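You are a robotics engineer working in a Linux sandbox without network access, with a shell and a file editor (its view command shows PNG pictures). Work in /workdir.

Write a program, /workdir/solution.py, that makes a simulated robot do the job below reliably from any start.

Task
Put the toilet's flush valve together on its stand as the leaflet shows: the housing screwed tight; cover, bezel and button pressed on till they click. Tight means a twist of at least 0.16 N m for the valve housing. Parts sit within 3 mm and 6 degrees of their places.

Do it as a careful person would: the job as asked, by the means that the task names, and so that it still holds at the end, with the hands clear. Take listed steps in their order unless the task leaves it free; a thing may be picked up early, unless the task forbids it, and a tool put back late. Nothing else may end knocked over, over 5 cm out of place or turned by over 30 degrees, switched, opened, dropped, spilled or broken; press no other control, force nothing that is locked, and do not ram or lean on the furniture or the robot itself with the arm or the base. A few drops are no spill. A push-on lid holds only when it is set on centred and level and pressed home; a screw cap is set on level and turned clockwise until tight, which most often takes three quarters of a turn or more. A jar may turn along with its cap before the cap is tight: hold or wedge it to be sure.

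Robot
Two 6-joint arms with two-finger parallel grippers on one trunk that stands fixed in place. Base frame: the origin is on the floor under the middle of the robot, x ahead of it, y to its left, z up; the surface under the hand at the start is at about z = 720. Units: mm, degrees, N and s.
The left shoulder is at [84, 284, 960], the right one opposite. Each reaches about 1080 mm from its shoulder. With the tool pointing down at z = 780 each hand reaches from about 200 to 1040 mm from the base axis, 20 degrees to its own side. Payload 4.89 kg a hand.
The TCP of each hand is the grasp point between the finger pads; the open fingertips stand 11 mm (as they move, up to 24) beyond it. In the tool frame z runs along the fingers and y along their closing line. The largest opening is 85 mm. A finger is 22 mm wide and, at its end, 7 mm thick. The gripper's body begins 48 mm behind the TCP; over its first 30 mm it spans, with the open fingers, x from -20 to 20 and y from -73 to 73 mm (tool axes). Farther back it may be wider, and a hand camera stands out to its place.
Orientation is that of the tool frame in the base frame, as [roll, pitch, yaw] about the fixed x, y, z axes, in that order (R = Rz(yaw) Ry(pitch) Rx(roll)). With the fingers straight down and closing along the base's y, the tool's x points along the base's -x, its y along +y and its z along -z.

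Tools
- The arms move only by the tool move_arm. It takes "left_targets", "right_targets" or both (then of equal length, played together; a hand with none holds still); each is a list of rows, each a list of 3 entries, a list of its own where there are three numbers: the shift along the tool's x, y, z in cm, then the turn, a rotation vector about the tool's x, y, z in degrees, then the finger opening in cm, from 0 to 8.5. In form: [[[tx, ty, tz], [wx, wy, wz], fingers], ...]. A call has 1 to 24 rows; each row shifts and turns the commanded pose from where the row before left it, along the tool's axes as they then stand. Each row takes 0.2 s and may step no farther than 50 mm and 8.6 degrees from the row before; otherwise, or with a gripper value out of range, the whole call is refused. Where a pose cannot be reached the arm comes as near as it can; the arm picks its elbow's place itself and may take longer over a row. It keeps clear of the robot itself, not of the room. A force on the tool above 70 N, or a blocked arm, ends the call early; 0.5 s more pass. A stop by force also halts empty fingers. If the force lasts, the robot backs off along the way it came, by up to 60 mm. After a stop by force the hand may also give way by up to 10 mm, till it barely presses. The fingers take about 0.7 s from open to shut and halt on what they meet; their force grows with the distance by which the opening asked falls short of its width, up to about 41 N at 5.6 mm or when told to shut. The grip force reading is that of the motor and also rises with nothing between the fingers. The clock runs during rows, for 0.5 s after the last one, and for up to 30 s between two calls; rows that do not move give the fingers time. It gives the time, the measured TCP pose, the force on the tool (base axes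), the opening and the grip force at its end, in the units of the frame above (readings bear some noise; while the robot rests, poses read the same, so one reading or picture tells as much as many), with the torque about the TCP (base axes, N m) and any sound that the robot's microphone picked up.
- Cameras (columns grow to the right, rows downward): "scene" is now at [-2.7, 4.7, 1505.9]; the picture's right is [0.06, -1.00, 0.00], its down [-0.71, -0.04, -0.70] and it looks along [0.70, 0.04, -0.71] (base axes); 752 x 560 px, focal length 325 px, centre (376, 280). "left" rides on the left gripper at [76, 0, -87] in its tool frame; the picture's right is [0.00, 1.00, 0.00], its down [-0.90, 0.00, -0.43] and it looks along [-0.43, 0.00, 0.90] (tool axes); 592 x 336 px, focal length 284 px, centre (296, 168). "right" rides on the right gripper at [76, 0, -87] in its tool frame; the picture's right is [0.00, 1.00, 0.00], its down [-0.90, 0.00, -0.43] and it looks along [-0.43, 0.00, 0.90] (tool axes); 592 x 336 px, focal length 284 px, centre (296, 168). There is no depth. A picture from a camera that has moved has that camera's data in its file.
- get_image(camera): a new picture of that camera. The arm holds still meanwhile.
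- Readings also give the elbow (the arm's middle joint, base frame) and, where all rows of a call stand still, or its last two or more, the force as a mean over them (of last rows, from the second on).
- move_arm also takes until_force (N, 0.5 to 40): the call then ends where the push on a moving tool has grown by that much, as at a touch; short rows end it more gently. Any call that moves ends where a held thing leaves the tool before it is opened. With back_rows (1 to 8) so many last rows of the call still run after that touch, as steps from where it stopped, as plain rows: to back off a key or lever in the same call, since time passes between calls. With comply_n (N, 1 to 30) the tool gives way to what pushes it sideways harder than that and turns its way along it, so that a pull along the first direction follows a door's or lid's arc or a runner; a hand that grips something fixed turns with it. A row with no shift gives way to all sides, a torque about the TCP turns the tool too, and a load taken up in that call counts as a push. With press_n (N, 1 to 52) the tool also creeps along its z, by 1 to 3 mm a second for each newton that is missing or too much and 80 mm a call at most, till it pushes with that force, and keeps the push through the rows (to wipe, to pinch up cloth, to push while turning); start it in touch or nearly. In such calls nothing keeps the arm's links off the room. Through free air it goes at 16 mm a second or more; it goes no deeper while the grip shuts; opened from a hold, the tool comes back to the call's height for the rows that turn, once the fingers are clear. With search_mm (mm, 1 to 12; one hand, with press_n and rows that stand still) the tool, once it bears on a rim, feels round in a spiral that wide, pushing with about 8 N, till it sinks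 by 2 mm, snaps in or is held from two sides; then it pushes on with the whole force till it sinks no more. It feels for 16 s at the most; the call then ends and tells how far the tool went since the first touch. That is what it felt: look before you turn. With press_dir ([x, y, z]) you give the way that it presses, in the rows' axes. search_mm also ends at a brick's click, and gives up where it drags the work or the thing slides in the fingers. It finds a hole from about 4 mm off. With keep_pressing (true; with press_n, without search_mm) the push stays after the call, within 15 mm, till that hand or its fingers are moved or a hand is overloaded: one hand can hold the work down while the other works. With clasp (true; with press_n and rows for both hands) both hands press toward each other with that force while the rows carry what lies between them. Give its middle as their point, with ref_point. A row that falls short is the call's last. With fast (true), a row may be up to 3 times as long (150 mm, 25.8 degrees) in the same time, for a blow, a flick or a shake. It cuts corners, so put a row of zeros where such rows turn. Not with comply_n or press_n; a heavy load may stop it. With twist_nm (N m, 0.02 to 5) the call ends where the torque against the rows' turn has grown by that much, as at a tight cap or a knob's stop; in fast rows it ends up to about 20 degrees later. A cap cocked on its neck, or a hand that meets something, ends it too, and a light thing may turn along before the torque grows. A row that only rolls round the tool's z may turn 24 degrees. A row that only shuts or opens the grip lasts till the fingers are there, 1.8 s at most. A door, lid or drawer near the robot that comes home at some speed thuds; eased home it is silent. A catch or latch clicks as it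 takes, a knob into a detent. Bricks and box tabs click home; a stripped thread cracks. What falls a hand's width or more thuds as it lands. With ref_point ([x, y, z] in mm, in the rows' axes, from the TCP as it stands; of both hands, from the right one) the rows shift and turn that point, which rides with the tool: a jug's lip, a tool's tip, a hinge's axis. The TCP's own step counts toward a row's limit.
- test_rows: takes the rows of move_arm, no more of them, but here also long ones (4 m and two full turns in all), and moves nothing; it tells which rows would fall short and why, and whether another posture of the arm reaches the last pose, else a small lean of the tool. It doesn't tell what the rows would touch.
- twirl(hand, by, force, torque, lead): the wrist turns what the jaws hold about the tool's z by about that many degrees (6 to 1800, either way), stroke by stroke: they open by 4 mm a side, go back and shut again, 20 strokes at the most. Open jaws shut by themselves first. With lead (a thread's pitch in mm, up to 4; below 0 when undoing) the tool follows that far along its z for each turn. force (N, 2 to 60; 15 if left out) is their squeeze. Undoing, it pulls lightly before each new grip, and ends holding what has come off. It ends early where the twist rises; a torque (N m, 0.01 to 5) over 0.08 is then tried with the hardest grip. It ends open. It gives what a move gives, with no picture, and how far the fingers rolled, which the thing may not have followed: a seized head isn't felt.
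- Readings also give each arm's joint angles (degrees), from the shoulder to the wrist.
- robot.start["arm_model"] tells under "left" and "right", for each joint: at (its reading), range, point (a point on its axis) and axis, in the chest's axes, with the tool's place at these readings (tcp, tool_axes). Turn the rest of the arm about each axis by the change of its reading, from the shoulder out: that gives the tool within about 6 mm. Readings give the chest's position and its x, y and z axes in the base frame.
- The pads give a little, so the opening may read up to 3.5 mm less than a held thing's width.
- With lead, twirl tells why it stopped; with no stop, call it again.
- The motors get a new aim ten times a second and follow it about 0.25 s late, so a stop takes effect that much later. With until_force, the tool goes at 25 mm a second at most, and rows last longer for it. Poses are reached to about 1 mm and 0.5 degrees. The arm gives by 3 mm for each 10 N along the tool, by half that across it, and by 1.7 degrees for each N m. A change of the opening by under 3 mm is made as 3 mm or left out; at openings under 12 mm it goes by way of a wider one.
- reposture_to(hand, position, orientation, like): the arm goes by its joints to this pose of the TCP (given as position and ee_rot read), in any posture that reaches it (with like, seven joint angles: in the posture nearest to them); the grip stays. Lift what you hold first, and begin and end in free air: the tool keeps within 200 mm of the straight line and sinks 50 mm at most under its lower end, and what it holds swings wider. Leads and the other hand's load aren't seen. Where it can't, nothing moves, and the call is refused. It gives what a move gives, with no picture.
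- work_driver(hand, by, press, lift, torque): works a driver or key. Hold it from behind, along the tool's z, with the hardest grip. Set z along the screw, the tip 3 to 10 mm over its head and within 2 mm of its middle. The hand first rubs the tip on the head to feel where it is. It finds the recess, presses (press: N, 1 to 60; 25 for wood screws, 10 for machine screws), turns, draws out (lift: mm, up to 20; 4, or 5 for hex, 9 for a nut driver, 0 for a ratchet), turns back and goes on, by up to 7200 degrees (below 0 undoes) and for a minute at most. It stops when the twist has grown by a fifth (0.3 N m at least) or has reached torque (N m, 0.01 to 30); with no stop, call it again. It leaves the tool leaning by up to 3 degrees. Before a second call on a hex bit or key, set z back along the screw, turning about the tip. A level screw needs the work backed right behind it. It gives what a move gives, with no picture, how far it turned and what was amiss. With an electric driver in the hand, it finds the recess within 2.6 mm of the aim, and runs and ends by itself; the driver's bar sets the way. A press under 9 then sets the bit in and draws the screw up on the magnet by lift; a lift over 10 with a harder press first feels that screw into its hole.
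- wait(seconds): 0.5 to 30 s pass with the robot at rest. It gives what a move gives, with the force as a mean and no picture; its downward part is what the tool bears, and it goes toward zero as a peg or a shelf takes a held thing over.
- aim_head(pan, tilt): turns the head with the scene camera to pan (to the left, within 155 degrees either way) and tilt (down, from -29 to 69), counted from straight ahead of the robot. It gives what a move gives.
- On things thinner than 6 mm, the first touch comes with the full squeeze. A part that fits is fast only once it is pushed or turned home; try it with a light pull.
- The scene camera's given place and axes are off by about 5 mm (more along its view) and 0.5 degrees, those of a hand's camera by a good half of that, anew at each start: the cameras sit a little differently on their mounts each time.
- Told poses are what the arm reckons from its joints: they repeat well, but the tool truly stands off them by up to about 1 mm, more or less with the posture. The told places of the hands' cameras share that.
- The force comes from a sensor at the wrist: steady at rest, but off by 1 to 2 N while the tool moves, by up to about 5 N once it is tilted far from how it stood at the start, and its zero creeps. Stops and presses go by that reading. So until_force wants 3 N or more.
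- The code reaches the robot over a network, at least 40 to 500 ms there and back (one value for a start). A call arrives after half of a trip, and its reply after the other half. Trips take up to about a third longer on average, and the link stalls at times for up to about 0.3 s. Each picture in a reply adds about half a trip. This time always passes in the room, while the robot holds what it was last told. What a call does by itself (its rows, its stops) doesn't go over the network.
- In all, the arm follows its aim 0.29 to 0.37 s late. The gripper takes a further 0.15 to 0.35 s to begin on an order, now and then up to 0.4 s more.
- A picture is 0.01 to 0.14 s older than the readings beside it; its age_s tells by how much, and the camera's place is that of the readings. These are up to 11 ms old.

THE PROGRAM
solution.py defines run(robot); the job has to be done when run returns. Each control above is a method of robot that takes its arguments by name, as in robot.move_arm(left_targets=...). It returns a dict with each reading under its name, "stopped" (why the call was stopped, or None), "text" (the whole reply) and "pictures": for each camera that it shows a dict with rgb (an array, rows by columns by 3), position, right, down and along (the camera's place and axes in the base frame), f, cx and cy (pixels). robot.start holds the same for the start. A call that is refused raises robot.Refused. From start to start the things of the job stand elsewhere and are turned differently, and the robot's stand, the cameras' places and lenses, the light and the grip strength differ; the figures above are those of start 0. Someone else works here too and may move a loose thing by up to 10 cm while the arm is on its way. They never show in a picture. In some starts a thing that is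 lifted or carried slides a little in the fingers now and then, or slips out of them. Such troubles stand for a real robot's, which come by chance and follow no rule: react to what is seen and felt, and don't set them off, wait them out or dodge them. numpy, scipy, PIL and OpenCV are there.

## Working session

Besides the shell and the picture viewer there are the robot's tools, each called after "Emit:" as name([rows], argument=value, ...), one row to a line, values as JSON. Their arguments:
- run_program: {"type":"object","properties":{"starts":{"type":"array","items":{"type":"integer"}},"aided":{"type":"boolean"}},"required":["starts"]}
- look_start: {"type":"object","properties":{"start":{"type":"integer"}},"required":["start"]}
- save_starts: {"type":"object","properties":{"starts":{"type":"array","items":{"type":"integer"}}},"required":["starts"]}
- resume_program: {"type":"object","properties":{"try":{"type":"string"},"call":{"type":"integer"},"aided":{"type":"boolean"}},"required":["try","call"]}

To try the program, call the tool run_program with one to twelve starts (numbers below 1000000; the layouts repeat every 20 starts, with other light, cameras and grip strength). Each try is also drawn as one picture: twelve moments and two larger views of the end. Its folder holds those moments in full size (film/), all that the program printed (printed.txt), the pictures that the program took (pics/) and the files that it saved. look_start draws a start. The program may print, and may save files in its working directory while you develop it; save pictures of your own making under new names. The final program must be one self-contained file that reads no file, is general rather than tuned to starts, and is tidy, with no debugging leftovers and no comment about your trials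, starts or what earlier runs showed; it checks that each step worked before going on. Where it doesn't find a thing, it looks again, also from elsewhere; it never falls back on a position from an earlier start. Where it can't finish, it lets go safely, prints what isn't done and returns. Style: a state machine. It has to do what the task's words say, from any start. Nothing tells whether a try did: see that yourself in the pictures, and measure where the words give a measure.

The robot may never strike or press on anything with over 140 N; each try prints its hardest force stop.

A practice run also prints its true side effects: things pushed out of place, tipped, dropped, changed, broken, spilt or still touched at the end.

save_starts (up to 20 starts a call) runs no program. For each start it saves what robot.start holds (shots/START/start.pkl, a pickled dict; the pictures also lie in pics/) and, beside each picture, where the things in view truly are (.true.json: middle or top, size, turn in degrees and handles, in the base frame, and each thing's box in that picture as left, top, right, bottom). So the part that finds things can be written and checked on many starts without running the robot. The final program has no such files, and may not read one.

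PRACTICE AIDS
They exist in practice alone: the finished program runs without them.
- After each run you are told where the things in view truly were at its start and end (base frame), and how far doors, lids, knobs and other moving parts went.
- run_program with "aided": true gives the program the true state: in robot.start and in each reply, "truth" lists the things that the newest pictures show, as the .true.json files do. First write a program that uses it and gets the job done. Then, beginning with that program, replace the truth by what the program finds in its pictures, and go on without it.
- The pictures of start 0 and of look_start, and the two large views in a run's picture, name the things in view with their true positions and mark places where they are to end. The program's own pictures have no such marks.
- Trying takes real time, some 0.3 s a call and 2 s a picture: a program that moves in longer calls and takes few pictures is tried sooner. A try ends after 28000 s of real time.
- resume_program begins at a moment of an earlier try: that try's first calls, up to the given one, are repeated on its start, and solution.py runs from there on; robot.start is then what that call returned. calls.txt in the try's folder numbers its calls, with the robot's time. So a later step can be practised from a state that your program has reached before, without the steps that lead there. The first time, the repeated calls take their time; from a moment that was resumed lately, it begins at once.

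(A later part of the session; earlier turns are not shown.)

```bash
cd /workdir && cat src/b_parts.py && cat src/c_vis.py
```

```text
# --------------------------------------------------------------------------------------- the valve

# Colours as ranges of log red/green, log blue/green and log brightness, all against the mat's.
TINTS = {
    "slate": ((-0.17, 0.22, -1.2), (0.17, 0.48, 1.0)),
    "grey": ((0.10, -0.04, -1.2), (0.36, 0.27, 2.0)),
    "white": ((0.10, -0.04, -0.3), (0.36, 0.22, 2.0)),
    "blue": ((-2.0, 0.40, -2.0), (0.15, 2.0, 2.0)),
    "green": ((-2.0, -2.0, -2.0), (0.10, -0.18, 2.0)),
    "red": ((0.65, -2.0, -2.0), (3.0, 0.5, 2.0)),
}

STAND = Shape("slate", tubes=[(0, 70, 0, 13.5)], circles=[(69.7, 13.5), (70, 0)], faces=[(50, 14), (62, 14)],
              nuts=[(28.9, 36, 13, 22.5), (30.4, 36, 22.5, 24)],
              hexagons=[(36, 24), (30.4, 24), (28.9, 22.5), (36, 14), (28.9, 14)])


@dataclass(frozen=True)
class Part:
    name: str
    shape: Shape
    home: float             # height of its foot in the finished valve
    touch: float            # height of its foot where lowering it ends
    width: float            # what the jaws close on
    tip: float              # height of the fingertips over its foot
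    stored: float = BOARD   # height of its foot where it is laid out
    off_centre: float = 0   # a soft ring is taken by its wall
    finish: str = ""        # "screw" or "click"
    press: tuple = ()       # opening of the fingers that press it home, and the height where they bear


SEAT = Part("valve seat", Shape(
    "grey", tubes=[(0, 23, 14, 27), (0, 29, 27, 30), (12, 25, 30, 41), (12, 23.6, 41, 42.4), (12, 14.2, 42, 46.2)],
    circles=[(12, 46.2), (14, 46.2), (23.6, 42.4), (25, 40.8), (29, 29.8)], faces=[(19, 42.4), (20, 0), (25, 36)],
    nuts=[(0, 28, 0, 14)], hexagons=[(28, 0), (28, 14)]),
    home=TABLE + 14, touch=TABLE + 14, width=58, tip=16)
SEAL = Part("rubber seal", Shape(
    "red", tubes=[(15.7, 22.8, 0, 5)], circles=[(22.7, 4.9), (15.8, 4.7), (22.8, 0.2), (15.7, 0.2)],
    faces=[(19.2, 5), (19.2, 0)]),
    home=TABLE + 56.6, touch=TABLE + 58.8, width=12, tip=1.2, stored=TABLE + 17, off_centre=17)
PISTON = Part("valve piston", Shape(
    "white", tubes=[(0, 11, 2, 16), (0, 22, 16, 18.8), (0, 11, 18.8, 100), (0, 8, 100, 109.5), (0, 6.2, 109, 111.2)],
    circles=[(22.1, 18.7), (22, 16), (11, 19.2), (11, 100), (8, 109.4), (6.2, 111.2), (8, 0)],
    faces=[(17, 18.8), (17, 16), (11, 45), (11, 80), (3, 111.2)]),
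    home=TABLE + 45.6, touch=TABLE + 45.8, width=22, tip=66, stored=TABLE + 12)
HOUSING = Part("valve housing", Shape(
    "white", tubes=[(26, 29, 0, 42), (11.6, 29, 42, 44.2), (23, 29, 44, 52), (23, 26, 52, 58.2)],
    circles=[(23, 58.1), (25.6, 58.1), (29, 51.8), (11.6, 44.3), (23.1, 44.2), (29.1, 0.3), (26, 0)],
    faces=[(17, 44.2), (24.3, 58.2), (29, 38), (29, 6)]),
    home=TABLE + 44, touch=TABLE + 50, width=58, tip=44, finish="screw")
FLOAT = Part("valve float", Shape(
    "blue", tubes=[(11.6, 22, 0, 28.6), (13.2, 21.8, 28, 30)],
    circles=[(21.7, 30), (13.2, 30.1), (11.6, 28.6), (22, 0.2), (11.6, 0)], faces=[(17.5, 30), (17, 0), (22, 15)]),
    home=TABLE + 88, touch=TABLE + 88, width=44, tip=18)
COVER = Part("valve cover", Shape(
    "grey", tubes=[(27, 30, 0, 27.2), (11.6, 30, 27, 30)],
    circles=[(29.8, 29.8), (11.6, 30.1), (30, 0.3), (27, 0)], faces=[(17, 30), (25, 30), (30, 15)]),
    home=TABLE + 96, touch=TABLE + 97.5, width=60, tip=11, finish="click", press=(34, 30))
RING = Part("spacer ring", Shape(
    "green", tubes=[(11.5, 18.7, 0, 11), (12.4, 18.5, 10.5, 12)],
    circles=[(18.4, 11.9), (12.4, 12.1), (11.4, 11), (18.8, 0.3), (11.5, 0.3)], faces=[(15.4, 12), (15.2, 0), (18.7, 6)]),
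    home=TABLE + 126, touch=TABLE + 126, width=38, tip=2.5)
BEZEL = Part("button bezel", Shape(
    "grey", tubes=[(8, 14, 0, 12), (0, 26, 12, 16.5), (20.4, 26, 16, 24.8), (21.8, 25.8, 24, 26)],
    circles=[(25.7, 25.8), (21.8, 26), (20.4, 24.8), (26, 12.3), (14, 0), (8, 0)], faces=[(8, 16.5), (23.7, 26)]),
    home=TABLE + 146, touch=TABLE + 147.2, width=52, tip=8, finish="click", press=(0, 16))
BUTTON = Part("flush button", Shape(
    "grey", tubes=[(0, 20, 0, 17.8), (0, 19, 17, 19)],
    circles=[(19.5, 18.5), (10, 19.1), (8.5, 19), (20, 0.3)], faces=[(4, 19), (14.5, 19)]),
    home=TABLE + 162, touch=TABLE + 163.2, width=40, tip=11, finish="click", press=(0, 19))

LEAFLET = (SEAT, SEAL, PISTON, HOUSING, FLOAT, COVER, RING, BEZEL, BUTTON)


# ------------------------------------------------------------------------------------------ vision

def sample(image, uv):
    """Bilinear samples of an image at pixel places of any shape (..., 2)."""
    flat = uv.reshape(-1, 2).astype(np.float32)
    count = len(flat)
    flat = np.concatenate([flat, np.zeros((512 - count % 512, 2), np.float32)]).reshape(-1, 512, 2)
    out = cv2.remap(image, flat, None, cv2.INTER_LINEAR, borderMode=cv2.BORDER_CONSTANT)
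    return out.reshape(-1, *image.shape[2:])[:count].reshape(*uv.shape[:-1], *image.shape[2:])


def tip_reach(opening):
    """How far the fingertips stand beyond the TCP at an opening."""
    return math.sqrt(57.15 ** 2 - (opening / 2 - 5.5) ** 2) - 32.55


class View:
    """A picture of a hand's camera, with its colours and edges and the place of the fingers in it."""

    def __init__(self, picture, tool, opening, mount):
        self.told = Pose(picture["position"], np.c_[picture["right"], picture["down"], picture["along"]])
        self.f = picture["f"]
        self.middle = np.array([picture["cx"], picture["cy"]]) - 0.5
        self.tool, self.opening = tool, opening
        self.remount(mount)
        rgb = picture["rgb"].astype(np.float32)
        self.size = np.array(rgb.shape[1::-1])

        colour = cv2.GaussianBlur(rgb, (0, 0), 1.0) + 4.0
        greenish = colour[(colour[..., 1] > colour[..., 0]) & (colour[..., 1] > 1.05 * colour[..., 2])]
        level = np.log(colour / np.median(greenish if len(greenish) else colour.reshape(-1, 3), 0))
        shade = np.dstack([level[..., 0] - level[..., 1], level[..., 2] - level[..., 1], level.mean(2)])
        self.tints = {name: ((shade > low) & (shade < high)).all(2).astype(np.float32)
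                      for name, (low, high) in TINTS.items()}

        tone = cv2.GaussianBlur(np.sqrt(rgb * (100.0 / max(np.median(rgb), 20.0)) + 12.0), (0, 0), 0.8)
        self.du = cv2.Sobel(tone, cv2.CV_32F, 1, 0, scale=1 / 8)
        self.dv = cv2.Sobel(tone, cv2.CV_32F, 0, 1, scale=1 / 8)
        uu, vv, uv = (self.du ** 2).sum(2), (self.dv ** 2).sum(2), (self.du * self.dv).sum(2)
        self.grain = max(float(np.sqrt(np.quantile(uu + vv, 0.3))), 0.02)
        lines = np.dstack([uu - vv, 2 * uv]) / (uu + vv + (4.0 * self.grain) ** 2)[..., None]
        self.lines = cv2.GaussianBlur(lines, (0, 0), 1.0)

    def remount(self, mount):
        """Corrects the told camera by a shift and a turn in its own axes."""
        self.camera = self.told @ Pose(mount[:3], turn(mount[3:]))
        self.eye = self.camera.place

    def project(self, points):
        q = self.camera.inner(points)
        return self.middle + self.f * q[..., :2] / np.maximum(q[..., 2:], 1.0)

    def normals(self, points, tangents):
        d = self.project(points + 0.3 * tangents) - self.project(points)
        d /= np.linalg.norm(d, axis=-1, keepdims=True) + 1e-9
        return np.stack([-d[..., 1], d[..., 0]], -1)

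    def shows(self, points, screens=()):
        """Which points lie within the picture, behind neither the fingers nor the screens (shape, pose)."""
        uv = self.project(points)
        free = ((uv > 3) & (uv < self.size - 4)).all(-1)
        eye = self.tool.inner(self.eye)
        ray = self.tool.inner(points) - eye
        half, tip = self.opening / 2, tip_reach(self.opening)
        for box in (((-12.5, half - 1, tip - 39), (12.5, half + 16, tip + 1.5)),
                    ((-19, half + 1, -75), (19, half + 40, tip - 36))):
            for side in (1, -1):
                enter, leave = slab(eye, ray, *np.multiply(box, [1, side, 1]))
                free &= enter.max(-1) >= np.minimum(leave.min(-1), 1.0)
        for shape, pose in screens:
            free &= ~shape.hides(pose.inner(points), pose.inner(self.eye))
        return free

    def outline(self, shape, pose, screens=()):
        """The edges of a shape that the picture shows, in the shape's frame, and their share of all."""
        points, tangents = shape.edges(pose.inner(self.eye))
        free = self.shows(pose.outer(points), screens)
        return points[free], tangents[free], free.mean()

    def nearest_edges(self, uv, normals, reach):
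        """For each place, the way along its normal to an edge of like direction, and that edge's weight."""
        steps = np.arange(-reach - 0.5, reach + 0.51, 0.5)
        at = uv[:, None] + steps[None, :, None] * normals[:, None]
        du, dv = sample(self.du, at), sample(self.dv, at)
        nu, nv = normals[:, 0, None, None], normals[:, 1, None, None]
        across = np.linalg.norm(du * nu + dv * nv, axis=-1)
        along = np.linalg.norm(du * nv - dv * nu, axis=-1)
        mid, before, after = across[:, 1:-1], across[:, :-2], across[:, 2:]
        peak = (mid >= before) & (mid > after) & (mid > 2.0 * along[:, 1:-1]) & (mid > 2.2 * self.grain)
        strength = peak * mid / (mid + 6.0 * self.grain)
        best = (strength * np.exp(-(steps[1:-1] / reach) ** 2)).argmax(1)
        i = np.arange(len(uv))
        a, b, c = before[i, best], mid[i, best], after[i, best]
        shift = 0.25 * (a - c) / np.minimum(a - 2 * b + c, -1e-6)
        return steps[1:-1][best] + np.clip(shift, -0.25, 0.25), strength[i, best]

    def merit(self, shape, pose, screens=()):
        """How well edges and colour bear out that the shape stands at a pose, from 0 to 1."""
        points, tangents, share = self.outline(shape, pose, screens)
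        skin = pose.outer(shape.skin[~shape.hides(shape.skin, pose.inner(self.eye))])
        skin = skin[self.shows(skin, screens)]
        if len(points) < 30:
            return 0.0
        points = pose.outer(points)
        way, weight = self.nearest_edges(self.project(points), self.normals(points, tangents @ pose.R.T), 1.5)
        colour = sample(self.tints[shape.tint], self.project(skin)).mean() if len(skin) else 1.0
        return np.mean((weight > 0) & (np.abs(way) < 1.1)) * min(1.0, colour / 0.5) * min(1.0, share / 0.35)

    def scores(self, shape, R, places):
        """A quick, tolerant merit for many neighbouring places of a shape, all with one orientation."""
        centre = Pose(places.mean(0), R)
        eye = centre.inner(self.eye)
        skin = shape.skin[~shape.hides(shape.skin, eye)] @ R.T
        colour = np.ones(len(places))
        if len(skin):
            colour = sample(self.tints[shape.tint], self.project(places[:, None] + skin)).mean(1)
        scores = np.zeros(len(places))
        likely = colour > 0.3
        if likely.any():
            points, tangents = (part[::3] @ R.T for part in shape.edges(eye))
            nu, nv = self.normals(centre.place + points, tangents).T
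            lines = sample(self.lines, self.project(places[likely, None] + points))
            agreement = (lines[..., 0] * (nu ** 2 - nv ** 2) + lines[..., 1] * 2 * nu * nv).mean(1)
            scores[likely] = agreement * np.minimum(1.0, colour[likely] / 0.5)
        return scores


def settle(outlines, spread, reaches=(4, 3, 2, 1.5, 1.5)):
    """Fits small unknowns, of about the given spread, so that outlines fall on the pictures' edges.

    outlines(x) gives a list of (view, points, tangents) in the base frame."""
    spread = np.array(spread, float)
    x = np.zeros(len(spread))
    for reach in reaches:
        targets = []
        for view, points, tangents in outlines(x):
            uv, normals = view.project(points), view.normals(points, tangents)
            way, weight = view.nearest_edges(uv, normals, reach)
            targets.append((uv + way[:, None] * normals, normals, weight))
        weight = np.concatenate([target[2] for target in targets])

        def misses(y):
            return np.concatenate([((view.project(points) - goal) * normals).sum(1)
                                   for (view, points, _), (goal, normals, _) in zip(outlines(y), targets)])

        miss = misses(x)
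        slope = np.stack([(misses(x + 0.01 * e) - miss) / 0.01 for e in np.eye(len(x))], 1)
        step = np.zeros(len(x))
        for _ in range(4):
            w = weight / (1 + ((miss + slope @ step) / (0.3 * reach)) ** 2)
            step = -np.linalg.solve(slope.T @ (slope * w[:, None]) + np.diag(spread ** -2.0),
                                    slope.T @ (w * miss) + x / spread ** 2)
        x = x + step
    return x


# Spreads for fit: shifts along the tool's axes, then turns about them.
ON_A_LEVEL = (4, 4, 0.01, 0.01, 0.01, 4)
UPRIGHT = (4, 4, 2, 0.01, 0.01, 4)
ANYHOW = (4, 4, 2, 2, 2, 4)


def fit(view, shape, pose, spread, screens=()):
    """Refines a pose of a shape. Gives the pose and its merit."""
    points, tangents, _ = view.outline(shape, pose, screens)
    pivot, axes = pose.outer(shape.middle), view.tool.R

    def moved(x):
        return pose.turned(axes @ x[3:], pivot).shifted(axes @ x[:3])

    def outlines(x):
        trial = moved(x)
        return [(view, trial.outer(points), tangents @ trial.R.T)]

    found = moved(settle(outlines, spread))
    return found, view.merit(shape, found, screens)


def scan(view, shape, guesses, reach, spread, screens=(), count=3):
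    """Slides each guessed pose over its level, up to reach either way, and refines the best places.

    Gives (pose, merit) pairs, the best first."""
    peaks = []
    for guess in guesses:
        step = 1.7 * (view.eye[2] - guess.place[2] - shape.height / 2) / view.f
        line = np.arange(-math.ceil(reach / step), math.ceil(reach / step) + 1) * step
        places = guess.place + np.stack(np.meshgrid(line, line, [0.0]), -1).reshape(-1, 3)
        middles = places + guess.R @ shape.middle
        places = places[view.shows(middles)]
        tiles = np.round((places - guess.place) / 50) @ [1, 1000, 0]
        for tile in np.unique(tiles):
            near = places[tiles == tile]
            scores = view.scores(shape, guess.R, near)
            if scores.max() > 0.1:
                peaks.append((scores.max(), Pose(near[scores.argmax()], guess.R)))
    peaks.sort(key=lambda peak: -peak[0])
    found = [fit(view, shape, pose, spread, screens) for _, pose in peaks[:count]]
    return sorted(found, key=lambda pair: -pair[1])


def yawed(shape, place):
    """Upright poses of a shape at a place, in all the yaws that look different."""
    return [Pose(place, turn(yaw * UP)) for yaw in (range(-30, 30, 10) if shape.nuts else [0])]
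```

```bash
cd /workdir && cat dev/lib1.py && cat dev/e4lib.py && cat dev/t_det.py
```

```text
import math, pickle
import numpy as np
from scipy.spatial.transform import Rotation
np.set_printoptions(precision=2, suppress=True, linewidth=200)
DOWN = np.diag([-1.0, 1.0, -1.0])
def turn(v): return Rotation.from_rotvec(np.asarray(v, float), degrees=True).as_matrix()
def rotvec(R): return Rotation.from_matrix(R).as_rotvec(degrees=True)
def split(R):
    z = -R[:, 2]; ax = np.cross([0, 0, 1.0], z); s = np.linalg.norm(ax)
    lean = ax * (math.degrees(math.atan2(s, z[2])) / s) if s > 1e-9 else np.zeros(3)
    M = turn(lean).T @ R @ DOWN.T
    return math.degrees(math.atan2(M[1, 0], M[0, 0])), lean
def att(yaw, lean=(0, 0, 0)): return turn(lean) @ turn([0, 0, yaw]) @ DOWN
class Hand:
    def __init__(s, robot, side):
        s.r, s.side, s.last, s.w = robot, side, robot.start, 85.0
    def g(s, k): return np.array(s.last[s.side + '_' + k], float)
    @property
    def p(s): return s.g('position')
    @property
    def R(s): return Rotation.from_euler('xyz', s.g('ee_rot'), degrees=True).as_matrix()
    @property
    def yaw(s): return split(s.R)[0]
    def call(s, rows, **kw):
        s.last = s.r.move_arm(**{s.side + '_targets': rows}, **kw)
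        with open('log.txt', 'a') as f:
            r = s.last
            print(r['time_s'], s.side, len(rows), np.array([q[0] for q in rows]).sum(0) * 10, rows[-1][2], kw, '->', s.p, s.g('ft_force'), s.g('width'), s.g('grip_force'), [l for l in r['text'].split('\n') if not l.startswith(('left', 'right', 'chest', 'head', 'time'))], file=f)
        return s.last
    def go(s, p=None, yaw=None, lean=(0, 0, 0), w=None, step=45.0, astep=8.0, still=0, check=True, **kw):
        p0, R0 = s.p, s.R; y0, l0 = split(R0)
        p = p0 if p is None else np.array(p, float); yaw = y0 if yaw is None else yaw; lean = np.array(lean, float)
        s.w = s.w if w is None else w
        n = max(1, math.ceil(np.linalg.norm(p - p0) / step), math.ceil((abs(yaw - y0) + np.linalg.norm(lean - l0)) / astep))
        rows = []; Rc = R0
        for i in range(1, n + 1):
            Rn = att(y0 + (yaw - y0) * i / n, l0 + (lean - l0) * i / n)
            rows.append([(Rc.T @ (p - p0) / n / 10).tolist(), rotvec(Rc.T @ Rn).tolist(), s.w / 10]); Rc = Rn
        rows += [[[0, 0, 0], [0, 0, 0], s.w / 10]] * still
        while rows:
            r = s.call(rows[:24], **kw); rows = rows[24:]
            if r['stopped']: return r
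        if check and not kw and (np.linalg.norm(s.p - p) > 8 or np.linalg.norm(rotvec(s.R.T @ Rc)) > 4):
            print('FELL SHORT', s.p, p)
        return r
    def rel(s, d=(0,0,0), n=1, rz=0, w=None, still=0, **kw):
        s.w = s.w if w is None else w
        rows = [[(s.R.T @ np.array(d, float) / n / 10).tolist(), [0, 0, rz / n], s.w / 10]] * n + [[[0, 0, 0], [0, 0, 0], s.w / 10]] * still
        return s.call(rows, **kw)
    def pic(s, name=None):
        r = s.r.get_image(camera=s.side); P = r['pictures'][s.side]
        if name:
            P2 = dict(P); P2.update(tcp=s.p, R=s.R, truth=r.get('truth'), width=float(s.g('width')), side=s.side)
            pickle.dump(P2, open(name + '.pkl', 'wb'))
        return P
    def say(s, tag):
        r = s.last
        extra = {k: v for k, v in r.items() if not any(k.startswith(q) for q in ('left', 'right', 'chest', 'head', 'text', 'truth', 'pictures', 'time', 'arm_model')) and v is not None}
        print('%6.1f' % r['time_s'], tag, 'p', s.p, 'yaw %.1f' % s.yaw, 'lean', split(s.R)[1][:2], 'F', s.g('ft_force'), 'T', s.g('ft_torque'), 'w', s.g('width'), 'gf', s.g('grip_force'), extra)
def things(r):
    T = r['truth']; T = T['things'] if isinstance(T, dict) else T
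    return {t['name']: t for t in T}
NAMES = dict(seat='valve seat', seal='rubber seal', piston='valve piston', housing='valve housing', float='valve float', cover='valve cover', ring='spacer ring', bezel='button bezel', button='flush button')
# name: (side, width, tip height over the part's foot, expected foot height when placed, entry height)
PLAN = dict(seat=('left', 58, 17, 734, 746), seal=('left', 46, -4, 776, 782), piston=('right', 22, 70, 765, 782), housing=('right', 58, 43, 764, 878),
            float=('left', 44, 15, 806, 878), cover=('right', 60, 8, 816, 878), ring=('left', 38, 2, 846, 878), bezel=('right', 52, 8, 866, 878), button=('right', 40, 11, 882, 894))
def view(H, name):
    P = H.pic(name)
    return View(P, H.p, H.R, float(H.g('width')), H.mount)
def fit(v, sh, p0, R0=np.eye(3), spread=(5, 5, .01, .01, .01, .01), reaches=(6, 4, 3, 2, 1.5, 1.5)):
    p, t, g = seen_edges(v, sh, p0, R0)
    def o(x):
        R = turn(x[3:]) @ R0
        return [(v, p @ R.T + p0 + x[:3], t @ R.T)]
    x, s = settle(o, np.zeros(6), spread, reaches)
    return p0 + x[:3], turn(x[3:]) @ R0, s
def calibrate(H, S):
    views = []
    for k, (dx, dy, z, yaw) in enumerate(((0,0,880,0), (0,0,790,60), (0,0,790,-60), (0, 0, 790, 0))):
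        H.go([S[0]+dx, S[1]+dy, z], yaw, still=1); views.append(view(H, 'c_%s_%d' % (H.side, k)))
    p0 = np.array([S[0], S[1], 720.]); E = [seen_edges(v, STAND, p0, np.eye(3)) for v in views]
    def o(x):
        R = turn([0, 0, x[2]])
        for v in views: v.remount(x[3:])
        return [(v, p @ R.T + p0 + [x[0], x[1], 0], t @ R.T) for v, (p, t, g) in zip(views, E)]
    x, sh = settle(o, np.zeros(9), [5,5,5,3,3,6,.5,.5,.5], (12, 10, 8, 6, 4, 3, 2, 1.5, 1.5))
    H.mount = x[3:]; H.stand = p0 + [x[0], x[1], 0]; H.syaw = x[2]
    print('cal', H.side, H.stand, x[2], H.mount.round(3).tolist(), sh)
def park(H, S):
    H.go([H.p[0], H.p[1], 930], H.yaw); H.go([600, S[1] + (330 if H.side == 'left' else -330), 930], 0)
def exact(H, p, yaw=0, lean=(0,0,0)):
    H.go(p, yaw, lean, still=1)
    for i in range(3):
        e = p - H.p
        if np.linalg.norm(e[:2]) < 0.35: break
        H.rel(e * [0.8, 0.8, 0], still=1)
def fetch(robot, H, n, T):
    side, wd, tip, zf, ze = PLAN[n]; sh = SHAPES[n]
    t = T[NAMES[n]]; p0 = np.array([t['centre'][0], t['centre'][1], t['foot_top_z'][0]])
    top = p0[2] + sh.height
    H.go([H.p[0], H.p[1], 920], 0); H.go([p0[0], p0[1], 920], 0, w=85); H.go([p0[0], p0[1], top + 40], 0, still=1)
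    v = view(H, 'look_' + n); p, R, s = fit(v, sh, p0); print(n, 'seen', p, p - p0, s)
    zt = p[2] + tip + tip_reach(wd)
    H.go([p[0], p[1], zt], 0, w=min(85, wd + 20), step=20, still=1); H.say('down')
    H.go(w=wd - (3 if n == 'seal' else 8), yaw=0, still=4); H.say('grip')
    v = view(H, 'grip_' + n); p, R, s = fit(v, sh, p, spread=(3, 3, .3, .01, .01, 3)); print(n, 'gripped', H.R.T @ (p - H.p), s)
    hold = H.R.T @ (p - H.p), H.R.T @ R
    return hold
def held(H, n, hold, tag):
    v = view(H, tag + '_' + n)
    p, R, s = fit(v, SHAPES[n], H.p + H.R @ hold[0], H.R @ hold[1], spread=(3, 1, 3, 1, 5, 5))
    print(n, tag, H.R.T @ (p - H.p), rotvec(R), s, [t for t in v_truth(H, n)])
    return H.R.T @ (p - H.p), H.R.T @ R
def v_truth(H, n):
    t = things(H.last).get(NAMES[n]); return [t['centre'], t.get('yaw'), t.get('tilt'), t['foot_top_z']] if t else []
def bring(H, n, hold):
    side, wd, tip, zf, ze = PLAN[n]
    z = max(ze + 8 + hold[0][2], 900 if n == 'piston' else 850)
    H.go([H.p[0], H.p[1], z], 0, step=25); H.go([H.stand[0], H.stand[1], z], 0, still=1); H.say('over')
    h2 = held(H, n, hold, 'held')
    off = att(0) @ hold[0]
    exact(H, np.array([H.stand[0], H.stand[1], ze + 4]) - off); H.say('aligned')
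    dz = ze + 4 - zf + 4
    H.rel([0, 0, -dz], n=min(24, math.ceil(dz / 3)), until_force=6); H.say('touch'); print('   foot', H.p + H.R @ hold[0], v_truth(H, n))
    return hold
def leave(H, n):
    H.rel(w=min(85, PLAN[n][1] + 20), still=3); H.say('open'); print('   ', v_truth(H, n))
    H.go([H.p[0], H.p[1], max(H.p[2] + 50, {'seat': 0, 'seal': 0}.get(n, 915))], 0, w=85, still=1); view(H, 'done_' + n)
import sys,pickle,glob,json,time
for f in 'a_geo b_parts c_vis'.split(): exec(open(f'/workdir/src/{f}.py').read())
np.set_printoptions(precision=2,suppress=True,linewidth=200)
SH={p.name:(p.shape,p.stored) for p in LEAFLET}; SH['valve stand']=(STAND,720)
res={}
t0=time.time()
for i in range(20):
    s=pickle.load(open(f'/workdir/shots/{i}/start.pkl','rb'))
    TT={}
    for side in('left','right','scene'): TT.update({t['name']:t for t in json.load(open(f'/workdir/shots/{i}/pics/000_{side}.true.json'))['things']})
    for side in('left','right'):
        P=s['pictures'][side]; R=Rotation.from_euler('xyz',s[side+'_ee_rot'],degrees=True).as_matrix()
        v=View(P,Pose(s[side+'_position'],R),85.,np.zeros(6))
        for n,(sh,z) in SH.items():
            F=scan(v,sh,yawed(sh,at_height(v.tool.place+[60,0,0],z)),380,UPRIGHT,count=5)
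            c=TT[n]['centre'] if n in TT else [0,0]
            vis=v.outline(sh,Pose(at_height(c,z)))[2]
            tr=[m for p,m in F if gap(p.place,c)<14]; fa=[(m,p.place) for p,m in F if gap(p.place,c)>=14]
            if vis>.8: res.setdefault(n,[]).append(max(tr+[0]))
            if vis>.8 and max(tr+[0])<.55: print('weak',i,side,n,tr,vis)
            res.setdefault('false '+n,[]).append(max([f[0] for f in fa]+[0]))
            if fa and fa[0][0]>.5: print('false',i,side,n,round(fa[0][0],2),fa[0][1]-np.r_[TT['valve stand']['centre'][:2],0],[k for k in SH if k in TT and gap(TT[k]['centre'],fa[0][1])<25],np.round(tr,2))
print(time.time()-t0)
for k in sorted(res): print('%-22s'%k,len(res[k]),np.quantile(res[k],[0,.1,.5,.9,1]))
```

```bash
cd /workdir && cat dev/e11.py && cat dev/mont.py && ls runs/017_start0 runs/016_start5 | head -120
```

```text
PLAN.update(float=('left', 44, 20, 800, 879), cover=('right', 60, 8, 806, 879), ring=('left', 38, 2, 840, 879), bezel=('right', 52, 13, 856, 879), button=('right', 40, 12, 872, 896))
def still(H, n): return [[[0,0,0],[0,0,0],H.w/10]] * n
def press(H, n, w, ztop):
    H.rel(w=min(85, PLAN[n][1] + 20), still=1); H.say('open')
    H.rel([0, 0, 45]); H.go([685.4, 119.9, ztop + tip_reach(w) + 8], 0, w=None); H.rel(w=w, still=1); H.say('ready'); print('    ', v_truth(H, n))
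    H.rel([0, 0, -14], n=7, until_force=4); H.say('touch'); print('   tip', H.p[2] - tip_reach(float(H.g('width'))), v_truth(H, n))
    for f in (20, 35, 50):
        r = H.call(still(H, 5), press_n=f); H.say('press %d' % f); print('    ', v_truth(H, n), v_truth(H, 'piston'))
    H.last = H.r.wait(seconds=1); H.say('wait')
    H.call(still(H, 3)); H.say('still')
    for k in range(3): H.rel([0, 0, 6]); H.say('up 6')
    H.rel([0, 0, 12]); H.say('up 12')
    H.rel([0, 0, -14], n=7, until_force=4); H.say('touch'); print('   tip', H.p[2] - tip_reach(float(H.g('width'))), v_truth(H, n))
    H.go([685.4, 119.9, 935], 0); H.rel(w=85)
def insert(H, n, off, depth):
    H.rel(off, still=1); H.say('offset'); z0 = H.p[2]
    H.rel([0, 0, -depth], n=min(24, math.ceil(depth / 3)), until_force=6); H.say('touch'); print('    ', v_truth(H, n))
    r = H.call(still(H, 3), press_n=8, search_mm=5); H.say('search'); print('    ', v_truth(H, n)); print([l for l in r['text'].split('\n') if not l.startswith(('left', 'right', 'chest', 'head', 'time'))])
    H.call(still(H, 3)); H.say('still')
    d = H.p[2] - (z0 - depth)
    H.rel([0, 0, -d], n=min(24, math.ceil(d / 3)), until_force=6); H.say('touch'); print('    ', v_truth(H, n))
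def run(robot):
    H = Hand(robot, 'right'); H.mount = np.array([-2.337,0.843,-8.701,0.405,0.077,0.094]); H.stand = np.array([685.4,119.5,720.]); H.w = 52
    T = {'button bezel': dict(centre=[661, -36], foot_top_z=[729]), 'flush button': dict(centre=[725, -96], foot_top_z=[729])}
    insert(H, 'cover', [5, 3, 0], 72)
    press(H, 'cover', 36, 848)
    for n, off, depth, ztop in (('bezel', [-2, 1.5, 0], 22, 894), ('button', [2, -2, 0], 22, 903)):
        hold = fetch(robot, H, n, T); ze = PLAN[n][4]
        H.go([H.p[0], H.p[1], ze + 8 + hold[0][2]], 0); H.go(np.array([H.stand[0], H.stand[1], ze + 4]) - att(0) @ hold[0], 0, still=1)
        insert(H, n, off, depth)
        if n == 'bezel':
            H.rel(w=72, still=1); H.rel([0, 0, 40]); H.rel(w=0, still=1); H.go([685.4, 119.9, 925], 0); H.rel([0, 0, -24], n=8, until_force=4); H.say('floor'); print('   tip', H.p[2] - tip_reach(0))
            for f in (20, 35, 50):
                r = H.call(still(H, 5), press_n=f); H.say('press %d' % f); print('    ', v_truth(H, n), v_truth(H, 'piston'))
            H.rel([0, 0, 45]); H.say('up 45'); H.go([685.4, 119.9, 935], 0); H.rel(w=85)
        else: press(H, n, 0, ztop)
import sys,pickle,numpy as np,cv2
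def load(f):
    if f.endswith('.pkl'): return pickle.load(open(f,'rb'))['rgb'][:,:,::-1]
    return cv2.imread(f)
def mont(files,out,cols=3,scale=1.0,rot=False,crop=None):
    ims=[]
    for f in files:
        im=load(f)
        if crop: im=im[crop[1]:crop[3],crop[0]:crop[2]]
        if rot: im=im[::-1,::-1]
        im=cv2.resize(np.ascontiguousarray(im),None,fx=scale,fy=scale,interpolation=cv2.INTER_CUBIC)
        cv2.putText(im,f.split('/')[-1][:-4],(3,12),0,0.45,(0,255,255),1)
        ims.append(im)
    h=max(i.shape[0] for i in ims);w=max(i.shape[1] for i in ims)
    rows=(len(ims)+cols-1)//cols
    W=np.zeros((rows*h,cols*w,3),np.uint8)
    for k,i in enumerate(ims): W[(k//cols)*h:(k//cols)*h+i.shape[0],(k%cols)*w:(k%cols)*w+i.shape[1]]=i
    cv2.imwrite(out,W)
if __name__=='__main__':
    import argparse
    a=argparse.ArgumentParser();a.add_argument('files',nargs='+');a.add_argument('-o',default='/workdir/pics/m.jpg');a.add_argument('-c',type=int,default=3);a.add_argument('-s',type=float,default=1);a.add_argument('-r',action='store_true');a.add_argument('--crop',type=int,nargs=4)
    a=a.parse_args();mont(a.files,a.o,a.c,a.s,a.r,a.crop)
runs/016_start5:
c_left_0.pkl
c_left_1.pkl
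c_left_2.pkl
c_left_3.pkl
c_left_4.pkl
c_left_5.pkl
c_left_6.pkl
c_right_0.pkl
c_right_1.pkl
c_right_2.pkl
c_right_3.pkl
c_right_4.pkl
c_right_5.pkl
c_right_6.pkl
calls.txt
film
film.png
log.txt
m_bezel_0.pkl
m_bezel_1.pkl
m_bezel_2.pkl
m_bezel_3.pkl
m_bezel_4.pkl
m_button_0.pkl
m_button_1.pkl
m_button_2.pkl
m_button_3.pkl
m_button_4.pkl
m_cover_0.pkl
m_cover_1.pkl
m_cover_2.pkl
m_cover_3.pkl
m_cover_4.pkl
m_float_0.pkl
m_float_1.pkl
m_float_2.pkl
m_float_3.pkl
m_float_4.pkl
m_housing_0.pkl
m_housing_1.pkl
m_housing_2.pkl
m_housing_3.pkl
m_housing_4.pkl
m_piston_0.pkl
m_piston_1.pkl
m_piston_2.pkl
m_piston_3.pkl
m_piston_4.pkl
m_ring_0.pkl
m_ring_1.pkl
m_ring_2.pkl
m_ring_3.pkl
m_ring_4.pkl
m_seal_0.pkl
m_seal_1.pkl
m_seal_2.pkl
m_seal_3.pkl
m_seal_4.pkl
m_seat_0.pkl
m_seat_1.pkl
m_seat_2.pkl
m_seat_3.pkl
m_seat_4.pkl
pics
printed.txt
solution.py

runs/017_start0:
calls.txt
film
film.png
grip_bezel.pkl
grip_button.pkl
log.txt
look_bezel.pkl
look_button.pkl
pics
printed.txt
solution.py
```

View /workdir/start0/pics/000_scene.png

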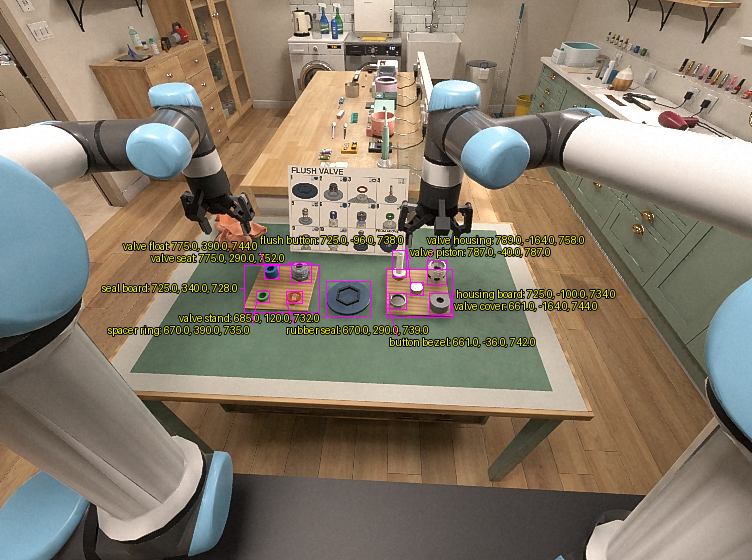

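View /workdir/start0/pics/000_right.png

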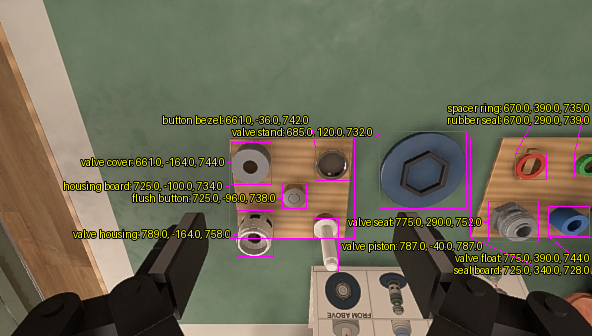

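```bash
cd /workdir && cat dev/e10.py && cut -c1-230 runs/015_start0/printed.txt | head -70
```

```text
def run(robot):
    T = things(robot.start); S = T['valve stand']['centre']
    Hs = dict(right=Hand(robot, 'right'), left=Hand(robot, 'left'))
    for H in Hs.values(): H.mount = np.zeros(6); park(H, S)
    for H in Hs.values():
        calibrate(H, S)
        H.go([H.p[0], H.p[1], 900], 0)
        for k, (dx, dy, yaw, lean) in enumerate(((-40, 0, 0, (0, -25, 0)), (0, 0, 110, (0,0,0)), (0, 0, -110, (0,0,0)))):
            H.go([S[0] + dx, S[1] + dy, 800], yaw, lean, still=1); view(H, 'c_%s_%d' % (H.side, 4 + k))
        for n in (('seat', 'seal', 'float', 'ring') if H.side == 'left' else ('piston', 'housing', 'cover', 'bezel', 'button')):
            t = T[NAMES[n]]; x, y = t['centre'][:2]; top = t['foot_top_z'][1]
            H.go([H.p[0], H.p[1], 900], 0); H.go([x, y, 900], 0)
            z = max(top + 25, 815 if n in ('button', 'housing') else 0)
            for k, (dx, dy, dz, yaw, lean) in enumerate(((0, 0, 0, 0, (0,0,0)), (40, 0, 30, 0, (0,0,0)), (-25, 0, 5, 0, (0, -12, 0)), (0, 0, 0, -70 if n == 'button' else 70, (0,0,0)), (0, 0, 0, -100 if n != 'button' else -20, (0,0,0)))):
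                if n == 'button' and k == 1: dz = 55
                H.go([x + dx, y + dy, z + dz], yaw, lean, still=1); view(H, 'm_%s_%d' % (n, k))
        park(H, S)
float seen [774.88 390.24 729.  ] [-0.12  0.24 -0.  ] 0.9162011173184358
 219.1 down p [775.5 390.  771.3] yaw 0.2 lean [-0.3 -0. ] F [ 0.  -0.5 -0.2] T [0.07 0.   0.01] w 64.3 gf 0.0 {}
 221.4 grip p [775.5 389.8 771.5] yaw 0.2 lean [0.2 0. ] F [-0.4 -0.2 -0.2] T [ 0.03 -0.06  0.  ] w 44.0 gf 39.9 {}
float gripped [ 0.57  0.19 42.75] 0.852760736196319
 226.0 over p [684.4 120.4 929.6] yaw -0.2 lean [ 0.1 -0. ] F [ 0.3  0.4 -1. ] T [-0.06  0.05  0.  ] w 44.0 gf 39.7 {}
float held [-0.19  0.42 43.11] [-0.28  0.7  -0.73] 0.8711656441717791 [[684.0, 121.0, 902.0], -90.0, 0, [887.0, 917.0]]
 228.3 aligned p [685.7 119.8 926.5] yaw 0.3 lean [0.1 0. ] F [ 0.2 -0.1 -0.1] T [0.   0.02 0.03] w 44.0 gf 40.1 {}
 233.6 touch p [685.8 120.8 850.7] yaw 0.3 lean [0.1 0. ] F [-0.3 -0.2  0.6] T [ 0.01 -0.06  0.02] w 44.0 gf 39.5 {'stopped': "stopped in row 23 (left hand): the force on the tool changed by as much as was asked; the commanded pos
   foot [685.23 121.07 807.95] [[686.0, 121.0, 823.0], -90.0, 0, [808.0, 838.0]]
 235.6 open p [685.8 120.8 850.7] yaw 0.3 lean [0.1 0. ] F [-0.1  0.  -0.1] T [-0.02 -0.01  0.01] w 63.7 gf 0.1 {}
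    [[686.0, 121.0, 823.0], -90.0, 0, [808.0, 838.0]]
cover seen [ 661.34 -164.86  729.  ] [ 0.34 -0.86  0.  ] 0.9285714285714286
 245.5 down p [ 661.1 -165.4  756.4] yaw -0.3 lean [0.3 0.4] F [-0.1  0.   0.8] T [ 0.02 -0.01  0.01] w 80.0 gf 0.0 {}
 247.8 grip p [ 661.1 -165.3  756.7] yaw 0.2 lean [-0.2 -0.2] F [-0.3 -0.2  0.9] T [ 0.05 -0.02  0.01] w 60.0 gf 40.2 {}
cover gripped [-0.22 -0.54 27.41] 0.9239766081871345
 252.4 over p [685.3 119.4 914.4] yaw 0.3 lean [-0.1  0.1] F [-0.2 -0.6 -0.1] T [ 0.08 -0.02  0.01] w 60.0 gf 40.2 {}
cover held [-0.53 -0.74 27.4 ] [-0.08 -0.07 -0.16] 0.8596491228070176 [[685.0, 119.0, 902.0], -90.0, 0, [887.0, 917.0]]
 256.9 aligned p [684.9 120.4 909.9] yaw -0.2 lean [-0.1  0.1] F [ 0.2 -0.2  0.7] T [0.04 0.03 0.01] w 60.0 gf 39.7 {}
 261.9 touch p [685.5 120.  845.1] yaw -0.2 lean [-0.1  0. ] F [0.  0.  1.7] T [ 0.04 -0.01  0.02] w 60.0 gf 40.4 {'stopped': "stopped in row 22 (right hand): the force on the tool changed by as much as was asked; the commanded po
   foot [685.72 119.41 817.69] [[685.0, 120.0, 833.0], -90.0, 0, [817.0, 848.0]]
 263.9 press 5 p [685.6 120.1 845. ] yaw -0.2 lean [-0.1  0. ] F [-0.4  0.   4.7] T [ 0.01 -0.01  0.02] w 60.0 gf 40.2 {}
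     [[686.0, 120.0, 832.0], -90.0, 0, [817.0, 848.0]] [[686.0, 120.0, 822.0], -105.0, 0, [766.0, 877.0]]
 265.8 press 10 p [685.8 120.5 844.9] yaw -0.2 lean [-0.1  0. ] F [-2.4 -1.4 11.5] T [0.   0.1  0.02] w 60.0 gf 40.3 {}
     [[686.0, 120.0, 832.0], -90.0, 0, [817.0, 847.0]] [[686.0, 120.0, 822.0], -105.0, 0, [766.0, 877.0]]
 267.7 press 15 p [685.9 120.5 844.8] yaw -0.2 lean [-0.  -0.1] F [-2.9 -2.  14.3] T [-0.01  0.14  0.03] w 60.0 gf 39.9 {}
     [[686.0, 120.0, 832.0], -90.0, 0, [817.0, 847.0]] [[686.0, 120.0, 822.0], -105.0, 0, [766.0, 877.0]]
 269.6 press 20 p [685.9 120.7 844.6] yaw -0.2 lean [-0.  -0.2] F [-4.3 -2.8 19.3] T [-0.06  0.11  0.03] w 60.0 gf 39.9 {}
     [[686.0, 121.0, 832.0], -90.0, 0, [817.0, 847.0]] [[686.0, 120.0, 822.0], -105.0, 0, [766.0, 877.0]]
 271.5 press 25 p [685.7 120.5 843.5] yaw -0.1 lean [-0.1 -0.3] F [-5.5 -3.5 25.1] T [-0.15  0.14  0.08] w 60.0 gf 39.6 {'heard': 'snap'}
     [[686.0, 120.0, 831.0], -90.0, 0, [816.0, 846.0]] [[686.0, 120.0, 822.0], -104.0, 0, [766.0, 877.0]]
 273.4 press 30 p [686.  120.3 841. ] yaw -0.1 lean [ 0.1 -0.5] F [-3.3 -3.2 27.5] T [-0.09  0.01  0.05] w 60.0 gf 40.4 {}
     [[686.0, 120.0, 831.0], -90.0, 0, [816.0, 846.0]] [[686.0, 120.0, 821.0], -104.0, 0, [766.0, 877.0]]
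 275.3 press 35 p [686.6 120.6 833.6] yaw -0.2 lean [-0.  -0.5] F [-3.7 -4.1 30.4] T [-0.13  0.05  0.05] w 60.0 gf 40.4 {}
     [[686.0, 120.0, 831.0], -90.0, 0, [816.0, 846.0]] [[686.0, 120.0, 821.0], -104.0, 0, [766.0, 877.0]]
 277.2 press 40 p [687.4 120.2 827.6] yaw -0.2 lean [ 0.1 -0.8] F [-3.4 -5.  39.2] T [-0.2   0.09  0.05] w 59.5 gf 38.8 {}
     [[686.0, 121.0, 831.0], -90.0, 0, [816.0, 846.0]] [[686.0, 121.0, 821.0], -104.0, 0, [765.0, 876.0]]
 279.1 press 45 p [687.6 120.4 827. ] yaw -0.1 lean [ 0.1 -0.8] F [-4.6 -6.3 45.8] T [-0.19  0.24  0.1 ] w 59.5 gf 38.7 {}
     [[686.0, 121.0, 831.0], -90.0, 0, [816.0, 846.0]] [[686.0, 121.0, 820.0], -104.0, 0, [765.0, 876.0]]
 282.0 open p [687.7 120.3 827.4] yaw 0.0 lean [ 0.1 -0.8] F [-0.1 -0.3  1.6] T [ 0.04 -0.01  0.  ] w 80.3 gf 0.0 {}
    [[685.0, 120.0, 831.0], -90.0, 0, [816.0, 846.0]]
FELL SHORT [686.3 120.5 890.5] [687.7 120.3 915. ]
ring seen [669.79 390.36 729.  ] [-0.21  0.36 -0.  ] 0.8058823529411765
 292.0 down p [669.4 389.9 753.5] yaw -0.1 lean [-0.3 -0.1] F [-0.4 -0.2 -0.2] T [ 0.02 -0.07  0.01] w 58.4 gf 0.1 {}
 294.4 grip p [669.7 389.9 753.9] yaw -0.1 lean [0.  0.2] F [-0.6 -0.2 -0.1] T [ 0.03 -0.08  0.01] w 38.1 gf 40.3 {}
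ring gripped [-0.45  0.22 24.98] 0.7225806451612903
 298.8 over p [685.2 119.7 912.5] yaw 0.4 lean [-0.1 -0.3] F [ 0.1  0.4 -0.4] T [-0.04  0.03 -0.01] w 38.1 gf 40.0 {}
ring held [-0.59  0.67 25.45] [-0.14 -0.2   0.49] 0.7302631578947368 [[686.0, 120.0, 893.0], -89.0, 1, [887.0, 900.0]]
 301.1 aligned p [684.4 120.  908.6] yaw -0.1 lean [-0.1  0.2] F [ 0.4  0.  -0.1] T [-0.01  0.05  0.01] w 38.1 gf 40.0 {}
 304.8 touch p [684.7 120.1 871.4] yaw -0.1 lean [-0.1  0.1] F [ 0.  -0.2  0.8] T [ 0.06 -0.01  0.02] w 38.1 gf 40.1 {'stopped': "stopped in row 16 (left hand): the force on the tool changed by as much as was asked; the commanded 
   foot [685.1  120.28 846.42] [[685.0, 120.0, 852.0], -90.0, 0, [846.0, 858.0]]
 307.1 open p [684.6 120.1 871.4] yaw -0.1 lean [-0.1  0.1] F [ 0.  -0.4 -0.1] T [ 0.06 -0.01  0.01] w 57.6 gf 0.1 {}
    [[685.0, 120.0, 852.0], -90.0, 0, [846.0, 858.0]]
bezel seen [660.92 -36.58 729.  ] [-0.08 -0.58 -0.  ] 0.6720647773279352
 319.7 down p [660.5 -36.8 762.7] yaw -0.0 lean [-0.3  0. ] F [ 0.1 -0.1  0.6] T [0.01 0.01 0.02] w 72.3 gf 0.0 {}
 322.0 grip p [660.3 -36.6 761.8] yaw -0.0 lean [ 0.2 -0. ] F [ 0.3 -0.5  0.5] T [0.07 0.04 0.04] w 52.0 gf 40.1 {}
bezel gripped [-1.49 -0.76 33.33] 0.7361111111111112
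 325.9 over p [685.8 119.5 919.3] yaw -0.1 lean [-0.  -0.1] F [ 0.3 -0.5  0.4] T [0.07 0.04 0.  ] w 52.0 gf 40.3 {}
bezel held [-1.61 -0.8  33.32] [-0.42  0.2  -0.01] 0.7452830188679245 [[686.0, 120.0, 900.0], -90.0, 0, [887.0, 913.0]]
 327.2 aligned p [683.6 120.3 916.9] yaw -0.1 lean [-0.  -0.1] F [ 0.6 -0.1  0.2] T [ 0.03  0.09 -0.01] w 52.0 gf 39.7 {}
 329.6 touch p [684.6 120.6 899.9] yaw -0.1 lean [-0.  -0.2] F [ 0.2 -0.3  2.1] T [ 0.08 -0.05  0.01] w 52.0 gf 39.8 {'stopped': "stopped in row 9 (right hand): the force on the tool changed by as much as was asked; the commanded 
   foot [686.2  119.83 866.57] [[685.0, 121.0, 880.0], -90.0, 0, [867.0, 894.0]]
 331.6 press 5 p [684.4 120.7 899.8] yaw -0.1 lean [ 0.1 -0.3] F [ 0.9 -0.2  4.8] T [0.08 0.   0.02] w 52.0 gf 39.9 {}
     [[685.0, 121.0, 880.0], -90.0, 0, [867.0, 893.0]] [[685.0, 120.0, 820.0], -104.0, 0, [765.0, 876.0]]
 333.5 press 10 p [684.7 121.  899.6] yaw -0.1 lean [ 0.1 -0.3] F [ 0.1 -1.1 10.4] T [0.07 0.08 0.01] w 52.0 gf 40.4 {}
     [[685.0, 121.0, 880.0], -90.0, 0, [867.0, 893.0]] [[685.0, 121.0, 820.0], -104.0, 0, [765.0, 876.0]]
 335.4 press 15 p [684.3 121.  899.7] yaw -0.1 lean [ 0.1 -0.4] F [ 0.5 -1.1 13.9] T [0.07 0.03 0.01] w 52.0 gf 39.9 {}
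     [[685.0, 121.0, 880.0], -90.0, 0, [867.0, 893.0]] [[685.0, 121.0, 820.0], -104.0, 0, [765.0, 876.0]]
 337.3 press 20 p [684.6 120.8 899.6] yaw -0.1 lean [ 0.2 -0.5] F [ 0.3 -0.3 18.7] T [0.06 0.12 0.02] w 52.0 gf 39.7 {}
     [[685.0, 121.0, 880.0], -90.0, 0, [867.0, 893.0]] [[685.0, 121.0, 820.0], -104.0, 0, [765.0, 876.0]]
 339.2 press 25 p [684.8 120.8 899.4] yaw -0.1 lean [ 0.3 -0.6] F [-0.2 -0.9 24.2] T [0.07 0.11 0.01] w 52.0 gf 40.5 {}
```

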